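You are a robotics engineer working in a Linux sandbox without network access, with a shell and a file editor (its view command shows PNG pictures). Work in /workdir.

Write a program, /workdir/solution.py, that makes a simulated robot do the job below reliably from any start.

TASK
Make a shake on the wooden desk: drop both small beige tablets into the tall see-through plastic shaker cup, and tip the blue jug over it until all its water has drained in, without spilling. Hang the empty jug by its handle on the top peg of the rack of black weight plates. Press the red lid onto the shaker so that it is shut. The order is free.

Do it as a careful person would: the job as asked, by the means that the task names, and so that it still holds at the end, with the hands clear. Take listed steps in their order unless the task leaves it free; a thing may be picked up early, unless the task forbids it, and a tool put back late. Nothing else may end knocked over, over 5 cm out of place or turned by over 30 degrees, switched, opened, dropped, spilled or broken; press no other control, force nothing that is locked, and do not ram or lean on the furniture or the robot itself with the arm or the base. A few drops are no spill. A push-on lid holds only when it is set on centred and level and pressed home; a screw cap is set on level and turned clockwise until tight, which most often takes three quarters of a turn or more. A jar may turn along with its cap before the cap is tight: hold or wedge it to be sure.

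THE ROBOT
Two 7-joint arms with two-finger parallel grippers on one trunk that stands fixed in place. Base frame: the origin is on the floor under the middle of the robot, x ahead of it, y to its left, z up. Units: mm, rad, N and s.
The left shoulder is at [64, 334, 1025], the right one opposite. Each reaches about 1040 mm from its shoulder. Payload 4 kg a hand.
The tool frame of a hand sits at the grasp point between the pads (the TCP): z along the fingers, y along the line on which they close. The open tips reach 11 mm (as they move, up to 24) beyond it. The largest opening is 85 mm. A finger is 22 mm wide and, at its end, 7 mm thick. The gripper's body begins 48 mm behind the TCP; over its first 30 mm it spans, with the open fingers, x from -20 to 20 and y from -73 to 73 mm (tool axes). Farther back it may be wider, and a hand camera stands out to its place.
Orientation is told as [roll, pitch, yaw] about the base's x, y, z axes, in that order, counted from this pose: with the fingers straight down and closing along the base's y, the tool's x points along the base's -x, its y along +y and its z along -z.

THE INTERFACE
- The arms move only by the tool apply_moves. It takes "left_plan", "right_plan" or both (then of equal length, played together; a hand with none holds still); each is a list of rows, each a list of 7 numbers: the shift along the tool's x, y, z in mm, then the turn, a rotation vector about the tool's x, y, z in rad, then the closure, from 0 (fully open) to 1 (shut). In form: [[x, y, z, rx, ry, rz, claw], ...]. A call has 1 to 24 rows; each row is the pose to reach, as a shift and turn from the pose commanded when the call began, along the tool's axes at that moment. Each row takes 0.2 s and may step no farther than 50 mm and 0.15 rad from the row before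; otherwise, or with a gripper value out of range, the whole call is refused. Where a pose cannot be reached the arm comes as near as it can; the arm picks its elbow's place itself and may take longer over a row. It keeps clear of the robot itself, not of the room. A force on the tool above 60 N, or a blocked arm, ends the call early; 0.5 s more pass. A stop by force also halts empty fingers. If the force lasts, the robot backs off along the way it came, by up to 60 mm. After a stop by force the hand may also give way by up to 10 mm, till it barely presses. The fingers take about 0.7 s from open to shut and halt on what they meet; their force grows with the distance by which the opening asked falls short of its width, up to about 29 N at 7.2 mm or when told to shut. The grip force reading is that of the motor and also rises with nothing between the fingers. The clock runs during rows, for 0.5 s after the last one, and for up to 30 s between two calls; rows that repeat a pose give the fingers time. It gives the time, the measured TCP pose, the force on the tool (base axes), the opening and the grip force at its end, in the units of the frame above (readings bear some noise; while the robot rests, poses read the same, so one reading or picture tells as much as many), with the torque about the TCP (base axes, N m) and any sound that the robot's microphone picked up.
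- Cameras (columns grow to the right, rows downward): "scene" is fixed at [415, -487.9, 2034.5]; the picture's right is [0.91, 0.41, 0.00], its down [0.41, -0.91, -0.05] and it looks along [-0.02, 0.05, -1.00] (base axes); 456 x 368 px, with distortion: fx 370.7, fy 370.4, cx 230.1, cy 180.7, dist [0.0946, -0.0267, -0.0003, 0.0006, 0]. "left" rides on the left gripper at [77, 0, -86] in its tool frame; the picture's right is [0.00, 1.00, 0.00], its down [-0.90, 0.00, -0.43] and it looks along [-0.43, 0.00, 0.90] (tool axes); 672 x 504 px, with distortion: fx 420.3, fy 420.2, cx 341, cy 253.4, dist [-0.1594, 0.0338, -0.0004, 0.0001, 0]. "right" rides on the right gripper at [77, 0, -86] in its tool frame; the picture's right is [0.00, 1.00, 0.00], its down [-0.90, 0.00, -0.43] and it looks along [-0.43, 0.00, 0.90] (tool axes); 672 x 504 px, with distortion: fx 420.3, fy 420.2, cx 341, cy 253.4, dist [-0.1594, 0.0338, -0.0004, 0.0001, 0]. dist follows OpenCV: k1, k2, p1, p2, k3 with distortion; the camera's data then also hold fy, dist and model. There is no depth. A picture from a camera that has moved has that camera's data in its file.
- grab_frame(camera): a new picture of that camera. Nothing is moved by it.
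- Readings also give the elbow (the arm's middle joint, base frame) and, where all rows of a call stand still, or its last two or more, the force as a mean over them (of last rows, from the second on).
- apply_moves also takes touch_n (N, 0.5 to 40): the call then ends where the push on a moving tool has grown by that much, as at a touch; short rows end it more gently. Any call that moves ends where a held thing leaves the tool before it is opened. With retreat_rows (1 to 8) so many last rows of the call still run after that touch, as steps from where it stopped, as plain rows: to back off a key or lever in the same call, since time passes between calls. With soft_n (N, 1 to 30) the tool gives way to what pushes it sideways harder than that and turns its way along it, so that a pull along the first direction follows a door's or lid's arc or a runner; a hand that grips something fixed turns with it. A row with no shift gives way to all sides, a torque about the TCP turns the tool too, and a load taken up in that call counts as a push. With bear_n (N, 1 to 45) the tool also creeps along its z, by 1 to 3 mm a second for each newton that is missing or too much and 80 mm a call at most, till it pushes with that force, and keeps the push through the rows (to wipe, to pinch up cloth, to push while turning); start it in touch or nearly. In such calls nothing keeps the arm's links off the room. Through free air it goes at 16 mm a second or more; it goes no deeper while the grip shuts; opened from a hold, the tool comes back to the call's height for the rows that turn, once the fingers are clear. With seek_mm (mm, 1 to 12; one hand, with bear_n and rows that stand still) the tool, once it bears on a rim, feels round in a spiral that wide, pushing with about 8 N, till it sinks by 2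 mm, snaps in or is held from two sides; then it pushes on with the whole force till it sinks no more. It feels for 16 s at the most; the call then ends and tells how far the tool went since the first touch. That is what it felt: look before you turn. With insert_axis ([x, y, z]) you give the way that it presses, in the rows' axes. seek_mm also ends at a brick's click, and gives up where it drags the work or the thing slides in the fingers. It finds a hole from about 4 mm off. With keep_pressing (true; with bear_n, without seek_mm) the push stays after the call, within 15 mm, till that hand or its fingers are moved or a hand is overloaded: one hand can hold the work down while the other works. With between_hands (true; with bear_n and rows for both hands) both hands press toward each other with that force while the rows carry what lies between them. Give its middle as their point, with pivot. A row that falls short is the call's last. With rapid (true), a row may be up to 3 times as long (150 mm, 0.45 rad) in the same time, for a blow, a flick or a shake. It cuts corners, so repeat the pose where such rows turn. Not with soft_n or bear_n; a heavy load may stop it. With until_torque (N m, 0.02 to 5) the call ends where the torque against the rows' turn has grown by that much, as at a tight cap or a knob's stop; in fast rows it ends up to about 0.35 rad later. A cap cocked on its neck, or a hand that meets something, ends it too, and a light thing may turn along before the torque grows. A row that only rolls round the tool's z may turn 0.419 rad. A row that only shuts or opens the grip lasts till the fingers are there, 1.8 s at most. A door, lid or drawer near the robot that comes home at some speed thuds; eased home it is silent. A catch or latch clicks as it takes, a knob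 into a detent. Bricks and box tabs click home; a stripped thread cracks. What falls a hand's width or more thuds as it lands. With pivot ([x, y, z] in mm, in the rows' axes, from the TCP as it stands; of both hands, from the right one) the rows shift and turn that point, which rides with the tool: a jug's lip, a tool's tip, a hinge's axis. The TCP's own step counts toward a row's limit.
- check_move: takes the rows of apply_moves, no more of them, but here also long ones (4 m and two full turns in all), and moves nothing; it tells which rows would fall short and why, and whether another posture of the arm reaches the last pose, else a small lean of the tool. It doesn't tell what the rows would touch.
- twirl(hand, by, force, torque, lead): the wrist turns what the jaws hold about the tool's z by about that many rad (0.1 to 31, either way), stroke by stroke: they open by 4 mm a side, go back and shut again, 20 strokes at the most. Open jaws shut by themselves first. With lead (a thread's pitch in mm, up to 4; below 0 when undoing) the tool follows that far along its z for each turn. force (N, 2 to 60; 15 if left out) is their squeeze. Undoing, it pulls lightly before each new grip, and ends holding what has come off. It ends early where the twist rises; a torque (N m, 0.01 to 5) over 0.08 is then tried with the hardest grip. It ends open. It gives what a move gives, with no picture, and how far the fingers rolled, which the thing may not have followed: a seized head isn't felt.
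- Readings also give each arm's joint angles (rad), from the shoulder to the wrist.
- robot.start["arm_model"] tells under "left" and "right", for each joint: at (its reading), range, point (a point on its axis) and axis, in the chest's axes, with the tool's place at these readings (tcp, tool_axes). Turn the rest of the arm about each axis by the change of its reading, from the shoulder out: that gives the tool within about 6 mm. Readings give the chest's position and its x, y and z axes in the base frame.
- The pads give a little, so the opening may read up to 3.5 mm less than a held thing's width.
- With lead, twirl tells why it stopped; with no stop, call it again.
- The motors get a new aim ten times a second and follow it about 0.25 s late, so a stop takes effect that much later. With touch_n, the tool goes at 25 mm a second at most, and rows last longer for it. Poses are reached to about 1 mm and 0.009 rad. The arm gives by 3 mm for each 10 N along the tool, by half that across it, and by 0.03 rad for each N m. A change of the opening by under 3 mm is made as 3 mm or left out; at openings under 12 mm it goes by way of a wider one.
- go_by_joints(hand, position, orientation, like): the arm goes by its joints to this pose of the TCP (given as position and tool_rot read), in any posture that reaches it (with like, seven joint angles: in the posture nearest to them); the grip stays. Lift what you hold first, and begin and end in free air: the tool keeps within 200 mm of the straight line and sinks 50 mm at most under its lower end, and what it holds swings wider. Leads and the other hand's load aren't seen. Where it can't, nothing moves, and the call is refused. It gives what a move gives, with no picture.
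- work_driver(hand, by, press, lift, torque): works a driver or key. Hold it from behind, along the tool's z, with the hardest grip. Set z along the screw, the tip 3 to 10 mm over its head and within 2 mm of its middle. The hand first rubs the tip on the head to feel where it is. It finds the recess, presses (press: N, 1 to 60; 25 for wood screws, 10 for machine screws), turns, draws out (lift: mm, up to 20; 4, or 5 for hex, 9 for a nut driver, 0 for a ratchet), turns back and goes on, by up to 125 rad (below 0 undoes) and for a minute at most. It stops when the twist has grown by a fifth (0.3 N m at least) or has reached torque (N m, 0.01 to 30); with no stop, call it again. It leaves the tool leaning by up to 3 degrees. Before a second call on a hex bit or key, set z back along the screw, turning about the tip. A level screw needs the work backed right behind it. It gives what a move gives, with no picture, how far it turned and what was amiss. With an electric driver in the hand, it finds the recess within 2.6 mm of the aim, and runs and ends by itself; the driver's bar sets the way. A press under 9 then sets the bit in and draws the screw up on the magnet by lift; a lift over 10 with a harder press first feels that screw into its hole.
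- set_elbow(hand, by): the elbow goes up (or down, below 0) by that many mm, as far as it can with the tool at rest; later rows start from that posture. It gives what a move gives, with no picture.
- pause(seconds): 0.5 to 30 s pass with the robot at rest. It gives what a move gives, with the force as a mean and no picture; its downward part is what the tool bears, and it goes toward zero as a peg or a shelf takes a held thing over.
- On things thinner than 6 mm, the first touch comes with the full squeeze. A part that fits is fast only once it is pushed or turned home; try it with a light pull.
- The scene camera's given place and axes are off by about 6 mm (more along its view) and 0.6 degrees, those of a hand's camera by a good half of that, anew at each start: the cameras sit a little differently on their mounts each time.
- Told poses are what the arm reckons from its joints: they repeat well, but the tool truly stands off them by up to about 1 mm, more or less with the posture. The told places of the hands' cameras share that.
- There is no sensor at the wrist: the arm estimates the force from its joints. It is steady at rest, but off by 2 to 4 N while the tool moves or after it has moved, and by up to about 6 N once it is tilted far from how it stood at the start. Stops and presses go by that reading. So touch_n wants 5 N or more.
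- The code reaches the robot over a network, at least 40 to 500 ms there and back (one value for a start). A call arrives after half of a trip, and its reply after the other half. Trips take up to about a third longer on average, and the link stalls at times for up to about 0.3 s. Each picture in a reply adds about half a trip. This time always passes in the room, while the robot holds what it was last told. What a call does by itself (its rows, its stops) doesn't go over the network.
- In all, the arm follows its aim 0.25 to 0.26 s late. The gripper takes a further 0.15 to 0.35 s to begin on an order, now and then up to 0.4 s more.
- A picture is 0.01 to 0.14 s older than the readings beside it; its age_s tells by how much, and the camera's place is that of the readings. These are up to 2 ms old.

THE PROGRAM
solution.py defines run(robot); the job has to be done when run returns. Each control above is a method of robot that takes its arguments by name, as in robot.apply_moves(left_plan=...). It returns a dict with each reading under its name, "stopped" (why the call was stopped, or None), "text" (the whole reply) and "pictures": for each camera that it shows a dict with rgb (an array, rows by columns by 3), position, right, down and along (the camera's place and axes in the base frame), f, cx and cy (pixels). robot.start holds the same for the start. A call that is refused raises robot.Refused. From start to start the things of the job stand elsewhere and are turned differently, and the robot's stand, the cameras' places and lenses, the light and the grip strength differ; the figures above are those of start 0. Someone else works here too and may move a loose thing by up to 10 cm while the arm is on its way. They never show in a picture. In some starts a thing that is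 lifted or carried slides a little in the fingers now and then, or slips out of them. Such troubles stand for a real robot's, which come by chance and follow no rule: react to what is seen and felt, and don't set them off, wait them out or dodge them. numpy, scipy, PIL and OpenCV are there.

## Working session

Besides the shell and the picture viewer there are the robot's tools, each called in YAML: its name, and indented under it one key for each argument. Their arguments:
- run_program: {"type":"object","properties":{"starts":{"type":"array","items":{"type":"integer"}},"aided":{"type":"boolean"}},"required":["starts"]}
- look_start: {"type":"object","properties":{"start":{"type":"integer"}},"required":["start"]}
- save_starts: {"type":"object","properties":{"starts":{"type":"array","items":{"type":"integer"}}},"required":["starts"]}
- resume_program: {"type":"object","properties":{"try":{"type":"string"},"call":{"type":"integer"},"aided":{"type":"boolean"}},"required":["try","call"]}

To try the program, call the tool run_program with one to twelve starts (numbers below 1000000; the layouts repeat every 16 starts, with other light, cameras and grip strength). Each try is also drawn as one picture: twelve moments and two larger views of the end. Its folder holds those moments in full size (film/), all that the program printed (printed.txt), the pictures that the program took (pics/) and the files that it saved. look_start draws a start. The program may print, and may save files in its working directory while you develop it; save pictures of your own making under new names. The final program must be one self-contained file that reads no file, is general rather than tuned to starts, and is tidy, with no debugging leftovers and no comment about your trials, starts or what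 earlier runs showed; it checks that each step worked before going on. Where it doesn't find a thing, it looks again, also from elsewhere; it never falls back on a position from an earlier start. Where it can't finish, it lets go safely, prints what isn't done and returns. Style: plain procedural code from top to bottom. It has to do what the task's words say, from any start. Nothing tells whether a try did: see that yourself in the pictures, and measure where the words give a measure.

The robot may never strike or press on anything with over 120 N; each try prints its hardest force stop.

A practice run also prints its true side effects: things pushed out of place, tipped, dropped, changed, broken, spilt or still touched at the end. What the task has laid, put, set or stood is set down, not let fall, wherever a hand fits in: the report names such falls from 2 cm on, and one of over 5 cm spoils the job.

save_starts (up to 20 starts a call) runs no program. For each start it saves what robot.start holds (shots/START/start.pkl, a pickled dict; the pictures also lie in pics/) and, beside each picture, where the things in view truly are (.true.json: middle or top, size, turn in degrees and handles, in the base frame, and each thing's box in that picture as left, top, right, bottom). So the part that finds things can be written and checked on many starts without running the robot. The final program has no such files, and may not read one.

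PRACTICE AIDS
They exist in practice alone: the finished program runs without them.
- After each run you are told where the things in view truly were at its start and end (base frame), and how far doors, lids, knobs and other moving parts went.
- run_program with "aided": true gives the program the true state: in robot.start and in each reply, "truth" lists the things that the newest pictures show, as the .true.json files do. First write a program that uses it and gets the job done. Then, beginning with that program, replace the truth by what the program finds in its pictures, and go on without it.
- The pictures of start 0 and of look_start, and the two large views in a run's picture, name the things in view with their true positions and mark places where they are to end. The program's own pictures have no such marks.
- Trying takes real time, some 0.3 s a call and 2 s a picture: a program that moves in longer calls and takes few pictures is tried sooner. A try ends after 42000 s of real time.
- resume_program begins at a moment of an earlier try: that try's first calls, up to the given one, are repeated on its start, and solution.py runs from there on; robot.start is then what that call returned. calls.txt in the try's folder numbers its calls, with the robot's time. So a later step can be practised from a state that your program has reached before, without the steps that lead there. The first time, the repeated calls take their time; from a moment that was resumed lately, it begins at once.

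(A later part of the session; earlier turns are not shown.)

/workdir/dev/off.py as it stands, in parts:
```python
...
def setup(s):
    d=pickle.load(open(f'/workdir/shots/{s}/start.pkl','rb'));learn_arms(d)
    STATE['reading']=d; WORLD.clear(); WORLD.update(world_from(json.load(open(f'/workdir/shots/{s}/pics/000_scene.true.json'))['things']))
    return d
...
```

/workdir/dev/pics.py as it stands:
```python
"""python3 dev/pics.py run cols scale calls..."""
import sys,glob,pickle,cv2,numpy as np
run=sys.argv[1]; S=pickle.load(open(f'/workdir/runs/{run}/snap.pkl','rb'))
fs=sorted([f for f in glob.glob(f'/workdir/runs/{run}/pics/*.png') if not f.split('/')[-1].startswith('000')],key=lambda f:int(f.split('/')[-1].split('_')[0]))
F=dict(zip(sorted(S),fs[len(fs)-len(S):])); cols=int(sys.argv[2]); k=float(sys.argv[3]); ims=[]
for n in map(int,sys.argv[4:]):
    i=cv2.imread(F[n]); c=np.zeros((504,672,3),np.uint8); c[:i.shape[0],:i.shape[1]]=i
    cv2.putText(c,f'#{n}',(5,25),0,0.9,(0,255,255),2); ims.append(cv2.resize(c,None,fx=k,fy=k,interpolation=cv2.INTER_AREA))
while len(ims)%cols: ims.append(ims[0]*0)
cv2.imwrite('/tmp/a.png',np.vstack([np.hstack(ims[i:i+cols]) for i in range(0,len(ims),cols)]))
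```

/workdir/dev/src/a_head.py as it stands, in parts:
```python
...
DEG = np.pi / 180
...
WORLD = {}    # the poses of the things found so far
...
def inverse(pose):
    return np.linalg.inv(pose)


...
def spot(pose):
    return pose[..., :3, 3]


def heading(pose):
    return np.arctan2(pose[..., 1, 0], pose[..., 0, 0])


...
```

```bash
cd /workdir; grep -n "" runs/015_start39/printed.txt | sed -n '/===== pour/,$p' | cut -c1-210 | head -48; echo; grep -v "apply r\|apply l" runs/015_start43/printed.txt | cut -c1-220 | awk '!/^#[0-9]+ look [a-z]+ [0-9.]+ \[[^]]*\] $/' | head -100
```

```text
132:===== pour [] t=136
133:  -- take ['jug'] t=136
134:  begin right 340/45 cost 3.2
135:#66 look right 0.87 [ 5.5 -0.1 -3.6] 
136:    seen: jug [-284.5  -95.7] err[ 0.2 -1.4 -0.5] moved1.8   scores [0.45, 0.86, 0.0]
137:#67 150.2 apply r rows4  desk[-345.3 -102.3  147.4] op85.2/0.0 F[ 0.5 -0.7  0.6] slack1.14  
138:#68 153.2 apply r rows10 touch desk[-310.1  -98.8  112. ] op85.2/0.0 F[-0.5 -0.3  1.2] slack1.04  
139:#69 look right 0.87 [ 5.5 -0.1 -3.6] 
140:      fit jug 0.83 [ 0.5 -0.1 -1.8] [0.  0.  0.1]
141:#70 155.8 apply r rows8 touch desk[-285.8  -95.5   87. ] op85.2/0.1 F[-1.1 -0.4  2. ] slack0.97  
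142:#71 look right 0.87 [ 5.5 -0.1 -3.6] 
143:      fit jug 0.83 [ 0.2 -0.3 -1.8] [0.  0.  0.4]
144:#72 158.3 apply r rows2  desk[-286.1  -96.2   87.4] op61.7/21.8 F[-0.5 -0.7  1.4] slack0.97  
145:#73 160.4 apply r rows7  desk[-285.7  -95.3  106.8] op61.7/22.5 F[ 0.8 -0.9 -1.7] slack0.96  
146:#74 look right 0.87 [ 5.5 -0.1 -3.6] ('jug', [829.0, -80.0, 849.0], -108.0, 0)
147:    grip change [-1.2 -0.   0.7] [ 0.1 -0.4 -0.2] tilt 0.3 [0.81]
148:#75 164.9 apply r rows19  desk[-366.6 -115.5  251. ] op61.7/20.7 F[ 0.6  0.5 -2.5] slack0.95  
149:#76 169.3 apply r rows19  desk[-584.2 -173.8  250.9] op61.7/20.9 F[-0.7  0.5 -1.2] slack0.66  
150:#77 look right 0.87 [ 5.5 -0.1 -3.6] ('jug', [677.0, -347.0, 991.0], -94.0, 1)
151:    seen: cup [-506.8  -99.8] err[0.6 1.4] moved3.7   scores [0.97, 0.0]
152:  -- tip ['right'] t=169
153:#78 look right 0.87 [ 5.5 -0.1 -3.6] ('jug', [677.0, -347.0, 991.0], -94.0, 1)
154:    grip change [-1.9 -0.   0.6] [-0.1 -0.4  0.1] tilt 0.3 [0.6]
155:    seen: cup [-506.8  -99.8] err[0.6 1.4] moved0.0   scores [0.97, 0.0]
156:#79 172.8 apply r rows9  desk[-557.3 -150.   244.6] op61.7/20.6 F[ 0.3 -0.6 -2.4] slack0.79  
157:#80 look right 0.87 [ 5.5 -0.1 -3.6] ('jug', [680.0, -319.0, 989.0], -93.0, 11)
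158:    grip change [-0.2 -0.   0.1] [-0.1 -0.2  0.1] tilt 11.9 [0.65]
159:    seen: cup [-507.5  -99.1] err[-0.5  1.4] moved1.1   scores [1.18, 0.0]
160:#81 175.9 apply r rows10  desk[-544.6 -136.8  232.4] op61.7/20.8 F[ 0.4 -0.7 -2.6] slack0.88  
161:#82 look right 0.87 [ 5.5 -0.1 -3.6] ('jug', [680.0, -308.0, 983.0], -93.0, 24)
162:    grip change [-0.2  0.1  0. ] [-0.  -0.3  0.2] tilt 25.3 [0.63]
163:    seen: cup [-508.  -99.] err[-0.9  1.1] moved0.5   scores [1.33, 0.0]
164:#83 179.1 apply r rows10  desk[-541.  -132.7  228.2] op61.7/21.0 F[-0.1 -0.7 -3. ] slack0.91  
165:#84 look right 0.87 [ 5.5 -0.1 -3.6] ('jug', [679.0, -309.0, 987.0], -94.0, 36)
166:    grip change [ 0.  -0.1  0. ] [-0.2 -0.4  0.2] tilt 38.3 [0.66]
167:#85 181.7 apply r rows9  desk[-538.7 -130.2  217.7] op61.7/20.9 F[ 0.5 -0.2 -3.8] slack0.93  
168:#86 look right 0.87 [ 5.5 -0.1 -3.6] ('jug', [679.0, -309.0, 983.0], -94.0, 47)
169:    grip change [ 0. -0.  0.] [-0.2 -0.2  0.2] tilt 49.1 [0.65]
170:#87 184.2 apply r rows9  desk[-534.7 -125.7  207.7] op60.7/19.0 F[ 0.2  0.7 -3.3] slack0.91  
171:#88 look right 0.87 [ 5.5 -0.1 -3.6] ('jug', [691.0, -289.0, 952.0], -93.0, 24)
172:#89 188.8 apply r rows18  desk[-580.2 -172.3  263.3] op60.7/19.1 F[-1.6  0.4 -2.2] slack0.63  
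173:pour: the jug does not sit in the fingers as it should
174:===== recover [] t=189
175:the arms find no way to set the jug down
176:  -- withdraw ['right'] t=189
177:#90 191.8 apply r rows12  desk[-640.2 -201.3  374. ] op60.7/19.7 F[-0.8 -0.4 -2.2] slack0.31  
178:#91 196.1 apply r rows18  desk[-461.2 -162.9  250.3] op60.7/19.6 F[ 0.  -0.9 -1.5] slack1.12  
179:#92 200.2 apply r rows18  desk[-279.9 -124.8  125.9] op60.7/19.9 F[ 0.   0.  -2.3] slack1.12  

===== survey [] t=0
  begin left 0/180 cost 1.1
      fit plates 0.90 [9.8 5.6 0. ] [0. 0. 0.]
  begin left 0/180 cost 0.4
  begin left 0/180 cost 0.1
      fit plates 0.91 [-0.1 -1.   0. ] [0. 0. 0.]
    seen: jug [-352.4  -69.2] err[ 1.6 -1.3  0.9] moved-1.0 | tablet 1 [-124.7  -60.3] err[-0.6 -0.5] moved-1.0 | tablet 2 [-483.9  -28.4] err[ 1.8 -1.9] moved-1.0   scores [0.5, 0.8, 0.0]
    seen: cup [-574.9  -74.4] err[ 3.  -1.9] moved-1.0 | jug [-351.4  -69.2] err[ 2.2 -0.8  0.2] moved1.0 | lid [-561.4 -220.6] err[ 1.9 -2.6] moved-1.0 | tablet 1 [-126.7  -60.9] err[-1.6 -2.4] moved2.1 | tablet 2 [-484
===== drop_tablet ['tablet 1'] t=23
  -- take ['tablet 1'] t=23
  begin left 120/60 cost 4.0
    seen: tablet 1 [-125.2  -60.3] err[-1.  -0.9] moved1.6   scores [0.0, 0.0, 0.0]
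      fit tablet 0.59 [ 0.6  1.2 -0.2] [ 0.  0. -0.]
      fit tablet 0.43 [ 0.9  1.  -0.9] [ 0.  0. -0.]
  brought the shaker cost 2.1 130
    seen: cup [-576.2  -73.3] err[ 1.3 -2. ] moved1.7 | lid [-561.7 -220.3] err[ 1.5 -2.6] moved0.4   scores [1.04, 0.0, 0.71]
    seen: cup [-576.2  -73.3] err[ 1.3 -2. ] moved0.0 | lid [-561.8 -220.2] err[ 1.4 -2.6] moved0.1   scores [0.97, 0.0, 0.75]
===== drop_tablet ['tablet 2'] t=60
  -- take ['tablet 2'] t=60
  begin left 75/30 cost 2.8
    seen: tablet 2 [-483.9  -27.4] err[ 1.1 -1.2] moved0.8   scores [0.66, 0.0, 0.0]
      fit tablet 0.04 [ 0.  -0.1 -0. ] [0. 0. 0.]
    seen: tablet 2 [-507.3 -121.4] err[ 1.1 -0.3] MOVED96.9   scores [0.68, 0.0, 0.0]
  -- withdraw ['left'] t=73
tablet 2: the arms find no way to take the tablet 2
===== recover [] t=78
  -- withdraw ['left'] t=78
===== drop_tablet ['tablet 2'] t=81
  -- take ['tablet 2'] t=81
tablet 2: the arms find no way to take the tablet 2
===== recover [] t=81
  -- withdraw ['left'] t=81
===== drop_tablet ['tablet 2'] t=84
  -- take ['tablet 2'] t=84
tablet 2: the arms find no way to take the tablet 2
===== recover [] t=84
  -- withdraw ['left'] t=84
===== drop_tablet ['tablet 2'] t=86
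  -- take ['tablet 2'] t=86
tablet 2: the arms find no way to take the tablet 2
===== recover [] t=86
  -- withdraw ['left'] t=86
===== drop_tablet ['tablet 2'] t=87
  -- take ['tablet 2'] t=87
tablet 2: the arms find no way to take the tablet 2
===== recover [] t=87
  -- withdraw ['left'] t=87
===== drop_tablet ['tablet 2'] t=89
  -- take ['tablet 2'] t=89
tablet 2: the arms find no way to take the tablet 2
===== recover [] t=89
  -- withdraw ['left'] t=89
===== pour [] t=91
  -- take ['jug'] t=91
  begin left 200/60 cost 4.5
    seen: jug [-351.4  -67.9] err[ 1.3 -0.  -0.1] moved1.3   scores [0.5, 0.81, 0.0]
      fit jug 0.84 [-0.3  0.2 -1.1] [0.  0.  0.2]
      fit jug 0.84 [-0.7 -0.1 -1.1] [0.  0.  0.2]
#57 look left 0.89 [ 0.8 -1.1 -2.6] ('jug', [824.0, -133.0, 850.0], -15.0, 0)
    grip change [-1.4 -0.3  0. ] [-0.3 -0.1 -0.3] tilt 0.3 [0.75]
  -- set_down ['left'] t=124
#61 look left 0.89 [ 0.8 -1.1 -2.6] ('jug', [762.0, -173.0, 866.0], -95.0, 1)
    grip change [0. 0. 0.] [ 0.1  0.3 -0.2] tilt 0.5 [0.83]
#63 look left 0.89 [ 0.8 -1.1 -2.6] ('jug', [762.0, -173.0, 851.0], -95.0, 1)
    grip change [-0. -0. -0.] [-0.   0.1 -0. ] tilt 0.1 [0.84]
    seen: jug [-401.5  -56.8] err[-0.5 -1.2 -0.2] moved2.4 | lid [-563.  -217.4] err[-1.5 -1.6] moved3.1 | tablet 2 [-508.3 -120.2] err[-0.5 -0.2] moved1.6   scores [0.84, 0.81, 0.84]
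  -- take ['jug'] t=137
  begin right 340/30 cost 2.7
    seen: jug [-400.4  -56. ] err[-0.2  0.2 -0.1] moved1.4 | tablet 2 [-507.5 -120.1] err[-0.   0.5] moved0.9   scores [0.31, 0.85, 0.0]
      fit jug 0.89 [ 0.8 -0.1 -0.4] [ 0.  0. -0.]
      fit jug 0.83 [ 1.1 -0.  -0.6] [ 0.   0.  -0.1]
#84 look right 0.89 [ 3.2 -0.6 -1.5] ('jug', [762.0, -173.0, 849.0], -95.0, 0)
    grip change [-1.  -0.2  0.2] [ 0.2 -0.5  0.1] tilt 0.6 [0.86]
#87 look right 0.89 [ 3.2 -0.6 -1.5] ('jug', [652.0, -412.0, 993.0], -90.0, 0)
    seen: cup [-574.5  -69.4] err[-0.2  2.1] moved4.3 | lid [-561.  -215.7] err[-1.3  1.1] moved2.6 | tablet 2 [-507.6 -118.9] err[-1.   1.3] moved1.2   scores [1.38, 0.95]
  -- tip ['right'] t=179
#88 look right 0.89 [ 3.2 -0.6 -1.5] ('jug', [652.0, -412.0, 993.0], -90.0, 0)
    grip change [ 0.2 -0.   0. ] [ 0.1 -0.1  0. ] tilt 0.2 [0.79]
    seen: cup [-574.5  -69.8] err[0.1 1.7] moved0.5 | lid [-560.8 -215.9] err[-0.9  1.1] moved0.3 | tablet 2 [-507.4 -118.9] err[-0.8  1.4] moved0.2   scores [1.37, 0.95]
#90 look right 0.89 [ 3.2 -0.6 -1.5] ('jug', [651.0, -385.0, 989.0], -90.0, 12)
    grip change [ 0.  -0.  -0.1] [-0.1  0.5  0. ] tilt 11.6 [0.82]
    seen: cup [-574.2  -70.8] err[1.  1.3] moved1.0 | lid [-560.5 -216.3] err[-0.4  1. ] moved0.5 | tablet 2 [-507.4 -118.9] err[-0.8  1.5] moved0.1   scores [1.56, 0.8]
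#92 look right 0.89 [ 3.2 -0.6 -1.5] ('jug', [652.0, -374.0, 984.0], -90.0, 25)
    grip change [-0.3  0.1  0.2] [ 0.1 -0.2  0. ] tilt 25.1 [0.73]
    seen: cup [-573.9  -70.1] err[0.6 1.9] moved0.7 | lid [-560.7 -216.5] err[-0.5  0.7] moved0.3 | tablet 2 [-507.4 -119.1] err[-0.7  1.3] moved0.2   scores [1.41, 0.84]
#94 look right 0.89 [ 3.2 -0.6 -1.5] ('jug', [652.0, -374.0, 987.0], -90.0, 38)
    grip change [ 0.1 -0.2  0.2] [ 0.3 -0.1  0.1] tilt 37.9 [0.76]
#96 look right 0.89 [ 3.2 -0.6 -1.5] ('jug', [651.0, -373.0, 985.0], -90.0, 49)
    grip change [-0.1 -0.1 -0. ] [0.1 0.  0.1] tilt 49.0 [0.79]
#98 look right 0.89 [ 3.2 -0.6 -1.5] ('jug', [652.0, -369.0, 983.0], -90.0, 60)
    grip change [ 0.2  0.1 -0.3] [ 0.2  0.  -0.1] tilt 59.8 [0.74]
#100 look right 0.89 [ 3.2 -0.6 -1.5] ('jug', [651.0, -361.0, 991.0], -91.0, 75)
    grip change [-0.3  0.   0.2] [0.1 0.2 0.1] tilt 74.5 [0.81]
#102 look right 0.89 [ 3.2 -0.6 -1.5] ('jug', [652.0, -341.0, 1005.0], 90.0, 95)
    grip change [-0.   0.1 -0.1] [ 0.3  0.1 -0. ] tilt 94.9 [0.79]
#104 look right 0.89 [ 3.2 -0.6 -1.5] ('jug', [651.0, -322.0, 1013.0], 92.0, 110)
    grip change [ 0.  -0.1 -0. ] [-0.2 -0.   0.4] tilt 110.0 [0.77]
#107 look right 0.89 [ 3.2 -0.6 -1.5] ('jug', [652.0, -305.0, 1017.0], 91.0, 122)
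    grip change [ 0.2  0.  -0.1] [-0.1 -0.1 -0.2] tilt 122.2 [0.81]
#110 look right 0.89 [ 3.2 -0.6 -1.5] ('jug', [652.0, -408.0, 1003.0], -90.0, 1)
```

```bash
cd /workdir; python3 dev/pics.py 015_start39 3 0.66 $(grep "look right" runs/015_start39/printed.txt | tail -9 | sed 's/#\([0-9]*\).*/\1/')
```

```text
(no output)
```

View /tmp/a.png

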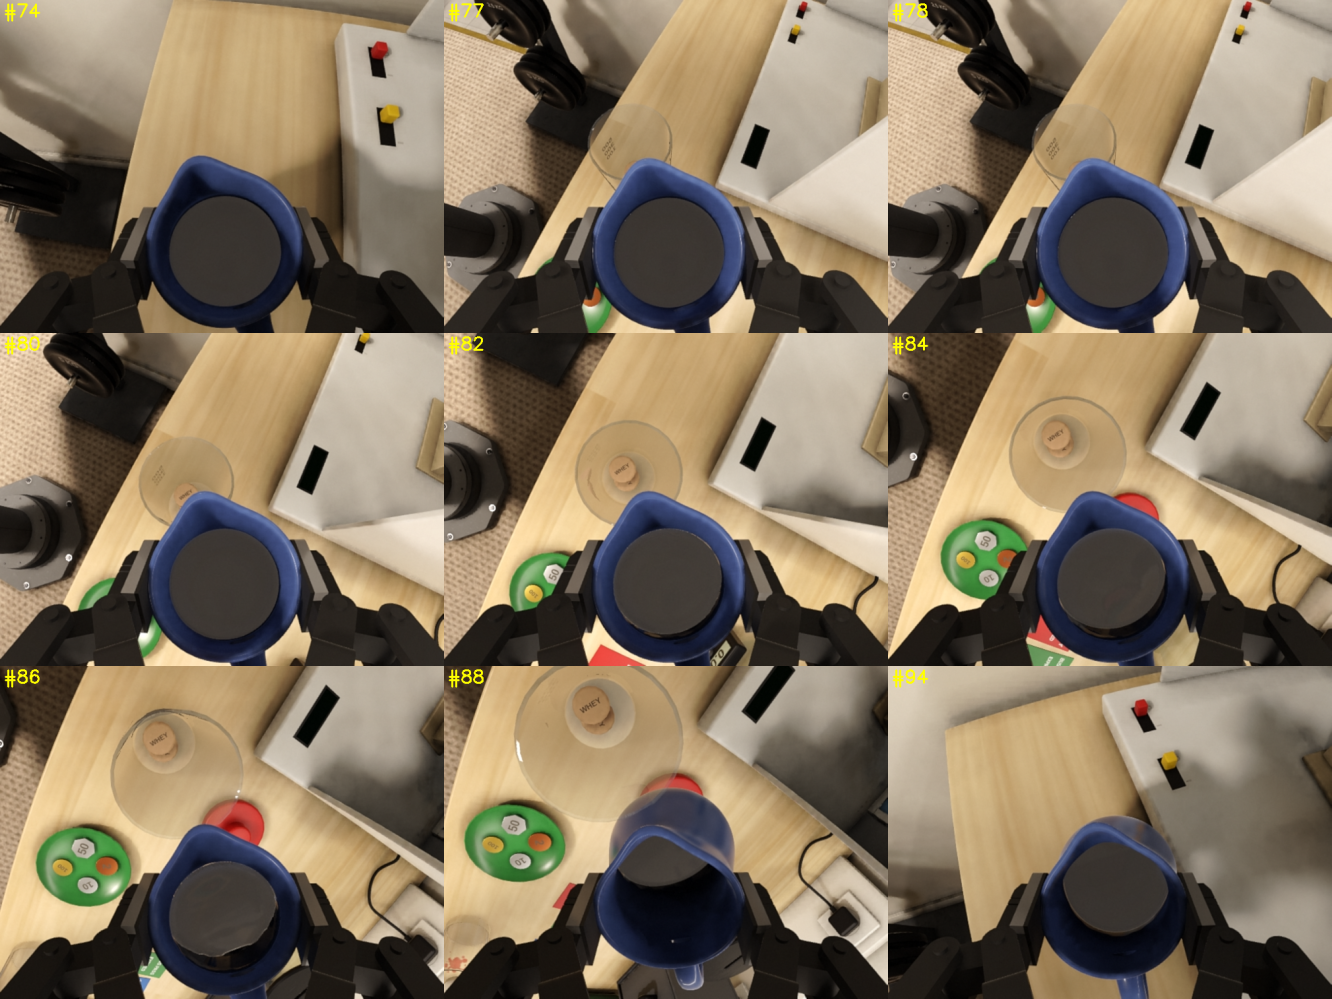

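```bash
cd /workdir; head -131 runs/015_start39/printed.txt | grep -v "apply r\|apply l" | cut -c1-250 | awk '!/^#[0-9]+ look [a-z]+ [0-9.]+ \[[^]]*\] $/'; cat dev/src/c_space.py dev/src/d_plan.py
```

```text
===== survey [] t=0
  begin left 0/180 cost 1.2
      fit plates 0.79 [9.6 0.8 0. ] [0. 0. 0.]
  begin left 0/180 cost 0.4
  begin left 0/180 cost 0.1
      fit plates 0.84 [-0.3 -0.8  0. ] [ 0.  0. -0.]
    seen: jug [-283.7  -96. ] err[ 1.1 -1.  -0.2] moved-1.0 | tablet 1 [-48.5 -22.8] err[-2.2  0.4] moved-1.0 | tablet 2 [-422.5 -113.7] err[ 1.1 -1. ] moved-1.0   scores [0.49, 0.89, 0.0]
    seen: jug [-282.2  -94.8] err[ 1.1  1.  -1. ] moved2.0 | lid [-558.5 -221.5] err[1.8 0.7] moved-1.0 | tablet 2 [-422.8 -112.5] err[-0.  -0.3] moved1.3   scores [0.87, 0.74, 0.82]
  begin left 0/180 cost 0.6
    seen: cup [-510.5  -99.9] err[-1.9 -1.3] moved-1.0 | jug [-285.7  -94.7] err[-1.2 -1.5 -0.2] moved3.5 | lid [-560.9 -221.6] err[ 0.2 -1.1] moved2.4 | tablet 1 [-54.3 -22.3] err[-6.6 -3.4] moved5.8   scores [1.01, 0.84, 0.88]
===== drop_tablet ['tablet 1'] t=30
  -- take ['tablet 1'] t=30
  begin left 150/45 cost 3.1
    seen: tablet 1 [-47.5 -23.8] err[-0.7  0.4] moved7.0   scores [0.48, 0.0, 0.0]
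      fit tablet 0.79 [-0.4 -1.7 -0.5] [0. 0. 0.]
      fit tablet 0.78 [ 0.2 -1.  -1.5] [ 0.  0. -0.]
  brought the shaker cost 2.1 160
    seen: cup [-510.5  -99.9] err[-1.9 -1.3] moved0.0 | jug [-284.6  -94.3] err[-0.8 -0.5 -0.4] moved1.1 | lid [-560.2 -221. ] err[ 0.3 -0.2] moved1.0 | tablet 2 [-425.  -111.9] err[-2.  -1.4] moved2.2   scores [0.97, 0.8, 0.86]
    seen: cup [-510.5  -99.9] err[-1.9 -1.3] moved0.0 | jug [-284.4  -93.9] err[-0.8 -0.  -0.1] moved0.5 | lid [-559.7 -221.1] err[0.8 0.1] moved0.5 | tablet 1 [-692.2 -299.4] err[  12.1 -268.9] moved-1.0 | tablet 2 [-424.1 -111.7] err[-1.4 -0.7] mov
tablet 1: it lies beside the shaker
===== recover [] t=64
  -- withdraw ['left'] t=64
===== drop_tablet ['tablet 1'] t=68
  -- take ['tablet 1'] t=68
tablet 1: the arms find no way to take the tablet 1
===== recover [] t=68
  -- withdraw ['left'] t=68
===== drop_tablet ['tablet 1'] t=72
  -- take ['tablet 1'] t=72
tablet 1: the arms find no way to take the tablet 1
===== recover [] t=72
  -- withdraw ['left'] t=72
===== drop_tablet ['tablet 1'] t=76
  -- take ['tablet 1'] t=76
tablet 1: the arms find no way to take the tablet 1
===== recover [] t=76
  -- withdraw ['left'] t=76
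===== drop_tablet ['tablet 1'] t=78
  -- take ['tablet 1'] t=78
tablet 1: the arms find no way to take the tablet 1
===== recover [] t=78
  -- withdraw ['left'] t=78
===== drop_tablet ['tablet 1'] t=79
  -- take ['tablet 1'] t=79
tablet 1: the arms find no way to take the tablet 1
===== recover [] t=79
  -- withdraw ['left'] t=79
===== drop_tablet ['tablet 2'] t=81
  -- take ['tablet 2'] t=81
  begin left 75/60 cost 5.0
    seen: cup [-510.5  -99.9] err[-1.9 -1.3] moved0.0 | tablet 2 [-421.8 -112.7] err[0.9 0.3] moved2.5   scores [0.97, 0.0, 0.0]
      fit tablet 0.75 [ 1.2  1.1 -0.8] [ 0.   0.  -0.1]
      fit tablet 0.66 [ 0.6  0.5 -1.5] [0.  0.  0.1]
  brought the shaker cost 2.2 145
    seen: cup [-510.5  -99.9] err[-1.9 -1.3] moved0.0 | lid [-558.  -219.9] err[1.  2.1] moved2.1 | tablet 1 [-689.6 -297.7] err[  12.7 -265.8] moved3.1   scores [0.97, 0.12, 0.84]
    seen: cup [-510.5  -99.9] err[-1.9 -1.3] moved0.0 | lid [-557.9 -220.6] err[1.6 1.7] moved0.7 | tablet 1 [-689.1 -298.3] err[  14.5 -267.9] moved0.8 | tablet 2 [-642.2 -304.3] err[  52.  -239.1] moved-1.0   scores [0.97, 0.09, 0.93]
tablet 2: it lies beside the shaker
===== recover [] t=119
  -- withdraw ['left'] t=119
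===== drop_tablet ['tablet 2'] t=123
  -- take ['tablet 2'] t=123
tablet 2: the arms find no way to take the tablet 2
===== recover [] t=123
  -- withdraw ['left'] t=123
===== drop_tablet ['tablet 2'] t=127
  -- take ['tablet 2'] t=127
tablet 2: the arms find no way to take the tablet 2
===== recover [] t=127
  -- withdraw ['left'] t=127
===== drop_tablet ['tablet 2'] t=130
  -- take ['tablet 2'] t=130
tablet 2: the arms find no way to take the tablet 2
===== recover [] t=130
  -- withdraw ['left'] t=130
===== drop_tablet ['tablet 2'] t=133
  -- take ['tablet 2'] t=133
tablet 2: the arms find no way to take the tablet 2
===== recover [] t=133
  -- withdraw ['left'] t=133
===== drop_tablet ['tablet 2'] t=135
  -- take ['tablet 2'] t=135
tablet 2: the arms find no way to take the tablet 2
===== recover [] t=135
  -- withdraw ['left'] t=135
# ---------------------------------------------------------------- free space

def block(name, frame, xs, ys, zs):
    sizes = np.array([xs, ys, zs], float)
    return name, frame @ shift(*sizes.mean(1)), (sizes[:, 1] - sizes[:, 0]) / 2, 0.0


def drum(name, frame, radius, low, high):
    return name, frame @ shift(0, 0, (low + high) / 2), np.array([0, 0, (high - low) / 2]), radius


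def solids(without=()):
    """Everything that stands in the arms' way. The desk's frame lies on its front corner by the wall,
    with x toward the wall and y off the desk; the rack's lies at the top peg's tip, with x along it."""
    base = np.eye(4)
    found = [block("robot", base, (-100, 160), (-430, 430), (0, 745)),
             drum("robot", shift(-30, 0, 0), 35, 700, 2000)]
    if "desk" in WORLD:
        desk = WORLD["desk"]
        found += [block("desk", desk, (-2000, 0), (-800, 0), (-800, 0)),
                  block("wall", desk, (15, 400), (-800, 1500), (-800, 1500)),
                  block("wall", desk, (-15, 400), (50, 700), (550, 1500)),
                  block("booth", desk, (-468, -50), (-800, -192), (0, 32)),
                  block("booth", desk, (-180, -70), (-240, -205), (0, 48)),
                  block("booth", desk, (-468, -50), (-800, -243), (0, 333)),
                  block("clutter", desk, (-2000, -468), (-800, -300), (0, 200)),
                  block("clutter", desk, (-2000, -800), (-800, -15), (0, 100)),
                  block("clutter", desk, (-2000, -960), (-800, 0), (0, 230)),
                  drum("clutter", desk @ shift(-667, -82, 0), 58, 0, 18),
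                  block("shelf", desk, (-2000, 0), (-800, -450), (560, 900))]
        if "rack" not in WORLD:
            found.append(block("rack", desk, (-270, 0), (150, 1000), (-800, 490)))
        if not all(name in WORLD for name in ("cup", "jug")):
            found.append(block("unknown", desk, (-1000, 0), (-300, 10), (0, CUP_HEIGHT)))
    if "rack" in WORLD:
        rack = WORLD["rack"]
        along = rack @ turn("y", np.pi / 2)
        found += [drum("peg", along, PEG_RADIUS, 0, PEG_FREE),
                  drum("rack", along, PLATE_RADIUS + 3, PEG_FREE, 150),
                  block("rack", rack, (148, 202), (-27, 27), (-1200, 135)),
                  block("rack", rack, (-2, 150), (-15, 15), (-1200, -205)),
                  block("rack", rack, (95, 150), (-85, 85), (-1200, -138)),
                  block("rack", rack, (50, 150), (-120, 120), (-1200, -340))]
    if "cup" in WORLD:
        found.append(drum("cup", WORLD["cup"], CUP_RADIUS + 1, 0, CUP_HEIGHT))
    if "lid" in WORLD:
        found += [drum("lid", WORLD["lid"], LID_RADIUS, 0, LID_HEIGHT),
                  drum("lid", WORLD["lid"], KNOB_RADIUS, 0, KNOB_TOP)]
    if "jug" in WORLD:
        found += [drum("jug", WORLD["jug"], 38, 0, 100), block("jug", WORLD["jug"], (0, 76), (-6, 6), (24, 92))]
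    found += [drum(name, WORLD[name], TABLET_RADIUS, 0, TABLET_HEIGHT) for name in TABLETS if name in WORLD]
    return [solid for solid in found if solid[0] not in without]


def gap(points, radii, bodies, far=80.0):
    """The least distance from each set of balls to the solids."""
    least = np.full(points.shape[:-2], far)
    if least.size == 0:
        return least
    cloud = points.reshape(-1, 3).T.astype(np.float32)
    middle = (cloud.max(1) + cloud.min(1)) / 2
    spread = cloud.max(1) - middle
    for _, frame, half, radius in bodies:
        back = inverse(frame).astype(np.float32)
        away = np.abs(carried(back, [middle])[0]) - np.abs(back[:3, :3]) @ spread - half - [radius, radius, 0]
        if away.max() > far + radii.max():
            continue
        local = np.abs(back[:3, :3] @ cloud + back[:3, 3:]) - half.astype(np.float32)[:, None]
        local = np.maximum(local, 0)
        side = np.maximum(np.sqrt(local[0] ** 2 + local[1] ** 2) - np.float32(radius), 0)
        distance = np.sqrt(side ** 2 + local[2] ** 2).reshape(points.shape[:-1])
        least = np.minimum(least, (distance - radii).min(-1))
    return least


def fingertip(opening):
    """How far the fingers' ends reach beyond the TCP."""
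    return np.sqrt(57.0 ** 2 - (opening / 2 - 5.5) ** 2) - 33


def hand_balls(opening):
    """Balls (x, y, z, radius) in the tool's frame that cover the pads, and the rest of the hand."""
    y, tip = opening / 2, fingertip(opening)
    corners = list(itertools.product((-1, 1), (-1, 1)))
    pads = [(4 * i, (y + 6) * j, tip - back, 8) for i, j in corners for back in (7, 20, 33)]
    rest = [(7 * i, out * j, z, 13) for i, j in corners
            for out, z in ((y + 18, tip - 52), (y / 2 + 39, tip - 72), (60, tip - 96))]
    rest += [(0, 18 * j, -70, 22) for j in (-1, 1)] + [(82, 7 * j, -97, 19) for j in (-1, 1)]
    rest += [(-32, 0, -100, 25)] + [(58, 30 * j, -156, 20) for j in (-1, 0, 1)]
    rest += [(0, 0, z, 44) for z in (-105, -145, -190, -235)] + [(0, 0, -275, 52), (0, 0, -310, 62)]
    return np.array(pads, float), np.array(rest, float)


def ring(radius, z, size, count=6):
    return [(radius * np.cos(a), radius * np.sin(a), z, size) for a in np.arange(count) * 2 * np.pi / count]


LOAD_BALLS = {
    "jug": np.array([(0, 0, 39, 39), (0, 0, 70, 32), (50, 0, 82, 11), (65, 0, 67, 11), (57, 0, 45, 11),
                     (-30, 0, 92, 9)] + ring(19, 10, 11) + ring(24, 92, 9)),
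    "lid": np.array(ring(31, 7, 9, 12) + [(0, 0, 17, 17)]),
    "tablet": np.array(ring(8, 8, 9)),
}


def arm_balls(hand, joints):
    """Balls that cover the upper arm and the forearm."""
    points = forward(hand, joints)[1]
    share = np.linspace(0.2, 1, 5)[:, None]
    shoulder, elbow, wrist = points[..., :1, :], points[..., 2:3, :], points[..., 4:5, :]
    balls = np.concatenate([shoulder + share * (elbow - shoulder), elbow + share * (wrist - elbow)], -2)
    return balls, np.array([58, 52, 52, 58, 70, 58, 50, 46, 50, 62], float)


def kind_of(name):
    return "tablet" if name in TABLETS else name


def other_of(hand):
    return HANDS[1 - HANDS.index(hand)]


def robot_gap(hand, points, radii, other_joints):
    """The least distance from each set of balls to the other arm."""
    other = other_of(hand)
    balls, sizes = arm_balls(other, other_joints)
    tool = forward(other, other_joints)[0]
    balls = np.vstack([balls, carried(tool, [(0, 0, -30), (25, 0, -110), (15, 0, -190)]),
                       ARM[other]["shoulder"] - [(0, 0, 0), (0, 0, 100), (0, 0, 200)]])
    sizes = np.concatenate([sizes, [80, 85, 70, 70, 60, 60]])
    square = (points ** 2).sum(-1)[..., None] - 2 * points @ balls.T + (balls ** 2).sum(-1)
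    return (np.sqrt(np.maximum(square, 0)) - sizes - radii[:, None]).min((-1, -2))


def leg(opening=85.0, load=None, without=(), touching=()):
    """What holds on a stretch of a way: the opening, the thing held, the solids that do not count
    at all, and those that the pads and the thing held may touch."""
    return {"opening": opening, "load": load, "without": [load, *without], "touching": touching}


def hand_gap(hand, tool, grip, stretch):
    """How clear the hand and its load are. The grip is the tool's pose in the load's frame."""
    pads, rest = hand_balls(stretch["opening"])
    column = drum("robot", shift(*ARM[hand]["shoulder"]), 85, -300, 70)
    bodies = solids(stretch["without"]) + [column]
    untouched = [solid for solid in bodies if solid[0] not in stretch["touching"]]
    least = np.minimum(gap(carried(tool, rest[:, :3]), rest[:, 3], bodies),
                       gap(carried(tool, pads[:, :3]), pads[:, 3], untouched))
    if stretch["load"]:
        balls = LOAD_BALLS[kind_of(stretch["load"])]
        least = np.minimum(least, gap(carried(tool @ inverse(grip), balls[:, :3]), balls[:, 3], untouched))
    return least


def arm_gap(hand, joints, stretch, other_joints):
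    """How clear the arm is of the room, of its own hand and of the other arm."""
    balls, sizes = arm_balls(hand, joints)
    room = gap(balls, sizes, solids(stretch["without"]))
    reach = 90 if stretch["load"] == "jug" else 0
    fist = carried(forward(hand, joints)[0], [(0, 0, reach / 2), (0, 0, -30), (25, 0, -110), (15, 0, -190)])
    own = np.linalg.norm(fist[..., :3, None, :] - balls[..., None, :4, :], axis=-1).min((-1, -2)) - 140
    sizes = np.concatenate([sizes, [reach, 80, 85, 70]])
    other = robot_gap(hand, np.concatenate([balls, fist], -2), sizes, other_joints) - 10
    return np.minimum(np.minimum(room, own), other)


# ---------------------------------------------------------------- choosing among ways

def joints_now(hand):
    return np.array(STATE["reading"][hand + "_joint angles"], float)


def rest_posture(hand):
    """Folded above its own shoulder, turned a little outward."""
    outward = np.sign(ARM[hand]["shoulder"][1])
    return np.array([0.5 * outward, -0.45, 0, 1.9, 0, 1.55, 0]) * ARM[hand]["signs"]


def resting(hand):
    return np.abs(joints_now(hand) - rest_posture(hand)).max() < 0.25


def penalty(value, least, plenty):
    """Nothing from plenty on, growing toward the least that will do, endless below it."""
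    with np.errstate(invalid="ignore"):
        return np.where(value >= least, 3 * (np.maximum(plenty - value, 0) / (plenty - least)) ** 2, np.inf)


def rate_ways(hand, way, legs, grips, costs, from_here, wanted):
    """Costs of candidate ways, and the posture to begin each in. The arm's postures are tried for the
    most promising ones only, till the wanted number is found. The other arm is taken to be at rest.
    After a failure chance has a say, so that the same way is not tried over and over."""
    count = way.shape[1]
    span = np.linalg.norm(wrist_of(hand, way), axis=-1)
    costs = costs + penalty(735 - span.max(0), 6, 30) + penalty(span.min(0), 260, 300)

    tightest = np.full(count, 80.0)
    for k, stretch in enumerate(legs):
        live = np.flatnonzero(np.isfinite(costs))
        for some in np.array_split(live, len(live) // 2000 + 1) if len(live) else []:
            poses = between(way[max(k - 1, 0), some], way[k, some], 30, 0.2)
            tightest[some] = np.minimum(tightest[some], hand_gap(hand, poses, grips[some], stretch).min(0))
        costs[tightest < 2] = np.inf
    costs += penalty(tightest, 2, 25) + STATE["doubt"] * STATE["chance"].random(count)

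    rated, starts = np.full(count, np.inf), np.zeros((count, 7))
    order = np.argsort(costs)[:np.isfinite(costs).sum()]
    batch = 600 if from_here else 60
    for n, some in enumerate(np.array_split(order, len(order) // batch + 1) if len(order) else []):
        if costs[some[0]] + 0.5 * n > np.sort(rated)[:wanted][-1] or n > 30:
            break
        first = np.tile(joints_now(hand), (len(some), 1, 1)) if from_here else postures(hand, way[0, some])
        with np.errstate(invalid="ignore"):
            which, variant = np.nonzero(joint_slack(hand, first) > (-1 if from_here else 0.1))
        which, first = some[which], first[which, variant]
        strain = rate_postures(hand, first, way[:, which], legs)
        strain += 0.15 * np.linalg.norm(first - joints_now(hand), axis=-1)
        for i in np.argsort(-strain):
            rated[which[i]], starts[which[i]] = costs[which[i]] + strain[i], first[i]
    return rated + (not resting(other_of(hand))), starts


def rate_postures(hand, joints, way, legs):
    """The strain of following ways from given postures: nearness to limits and solids, and motion."""
    other = rest_posture(other_of(hand))
    joints = joints.copy()
    worst, motion = np.zeros(len(joints)), np.zeros(len(joints))
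    for k, stretch in enumerate(legs):
        live = np.flatnonzero(np.isfinite(worst))
        if not len(live):
            break
        for tool in between(way[max(k - 1, 0), live], way[k, live], 35, 0.17):
            moved, short = track(hand, joints[live], tool)
            step = np.abs(moved - joints[live]).max(-1)
            strain = (penalty(joint_slack(hand, moved), 0.08, 0.45) + penalty(-step, -0.6, -0.3)
                      + penalty(arm_gap(hand, moved, stretch, other), 12, 70) + penalty(-short, -3, -2))
            worst[live] = np.maximum(worst[live], strain)
            motion[live] += step
            joints[live] = moved
    return worst + 0.1 * motion


def best_ways(way, legs, grips=np.eye(4), costs=0.0, hands=HANDS, from_here=False, wanted=1):
    """Plans for the best candidates, the very best first.

    A way is a list of key poses of the tool, each an array over the candidates; legs[k] holds on the
    stretch that ends at key k. The costs may be given for each hand."""
    way = np.stack(np.broadcast_arrays(*way)).reshape(len(way), -1, 4, 4)
    grips, plans = np.broadcast_to(grips, way.shape[1:]), []
    for hand in hands if way.shape[1] else ():
        own = costs[hand] if isinstance(costs, dict) else costs
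        rated, starts = rate_ways(hand, way, legs, grips, own, from_here, wanted)
        plans += [{"hand": hand, "index": i, "cost": rated[i], "posture": starts[i], "way": way[:, i], "grip": grips[i]}
                  for i in np.argsort(rated)[:wanted] if np.isfinite(rated[i])]
    return sorted(plans, key=lambda plan: plan["cost"])


def first_of(plans, aim):
    if not plans:
        raise Trouble(f"the arms find no way to {aim}")
    return plans[0]


def least_costs(plans, groups, count):
    """For each hand, the lowest cost in each group of candidates."""
    costs = {hand: np.full(count, np.inf) for hand in HANDS}
    for plan in reversed(plans):
        costs[plan["hand"]][groups[plan["index"]]] = plan["cost"]
    return costs
```

```bash
cd /workdir; python3 dev/pics.py 015_start39 2 1 $(grep -B1 "tablet 1 \[-692\|tablet 2 \[-642" runs/015_start39/printed.txt | grep look | sed 's/#\([0-9]*\).*/\1/'); python3 - <<'E'
exec(open('/workdir/dev/off.py').read())
import collections
for s in range(16):
    setup(s); D=inverse(WORLD['desk'])
    print(s,'robot',spot(D)[:2].round(),'cup',spot(D@WORLD['cup'])[:2].round(),'jug',spot(D@WORLD['jug'])[:2].round(),round(heading(D@WORLD['jug'])/DEG),'tab',[spot(D@t)[:2].round() for t in WORLD['tablets']])
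E
```

```text
0 robot [-825.  638.] cup [-508.  -54.] jug [-295.  -97.] 141 tab [array([-408.,  -52.]), array([-140.,  -64.])]
1 robot [-825.  588.] cup [-490.  -56.] jug [-297.  -92.] -71 tab [array([-387., -111.]), array([ -68., -110.])]
2 robot [-775.  638.] cup [-534.  -71.] jug [-346.  -26.] -95 tab [array([-424.,  -30.]), array([-150.,  -99.])]
3 robot [-775.  588.] cup [-556.  -60.] jug [-303.  -96.] 121 tab [array([-410., -135.]), array([-208., -150.])]
4 robot [-725.  588.] cup [-523.  -58.] jug [-290.  -92.] -157 tab [array([-424., -115.]), array([-22., -87.])]
5 robot [-775.  588.] cup [-408. -112.] jug [-268.  -39.] 177 tab [array([-277., -111.]), array([-195., -130.])]
6 robot [-826.  588.] cup [-512.  -55.] jug [-354. -105.] 3 tab [array([-517., -140.]), array([-177., -154.])]
7 robot [-825.  538.] cup [-503. -102.] jug [-279.  -97.] -153 tab [array([-418., -114.]), array([-42., -27.])]
8 robot [-775.  588.] cup [-477. -115.] jug [-300.  -37.] 3 tab [array([-381., -112.]), array([-57., -16.])]
9 robot [-825.  638.] cup [-448. -107.] jug [-321. -130.] 110 tab [array([-432.,  -23.]), array([-138., -117.])]
10 robot [-825.  588.] cup [-493.  -72.] jug [-277. -108.] -8 tab [array([-395.,  -63.]), array([-77., -63.])]
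11 robot [-825.  589.] cup [-570.  -75.] jug [-346.  -71.] -60 tab [array([-478.,  -30.]), array([-118.,  -65.])]
12 robot [-875.  588.] cup [-535.  -52.] jug [-300.  -70.] 84 tab [array([-452.,  -29.]), array([-58., -17.])]
13 robot [-775.  588.] cup [-513.  -82.] jug [-309.  -87.] -51 tab [array([-407.,  -27.]), array([-55., -82.])]
14 robot [-775.  638.] cup [-524.  -71.] jug [-338. -127.] 92 tab [array([-415., -108.]), array([-240.,  -29.])]
15 robot [-775.  538.] cup [-553. -122.] jug [-357.  -91.] 73 tab [array([-437., -133.]), array([-198., -104.])]
```

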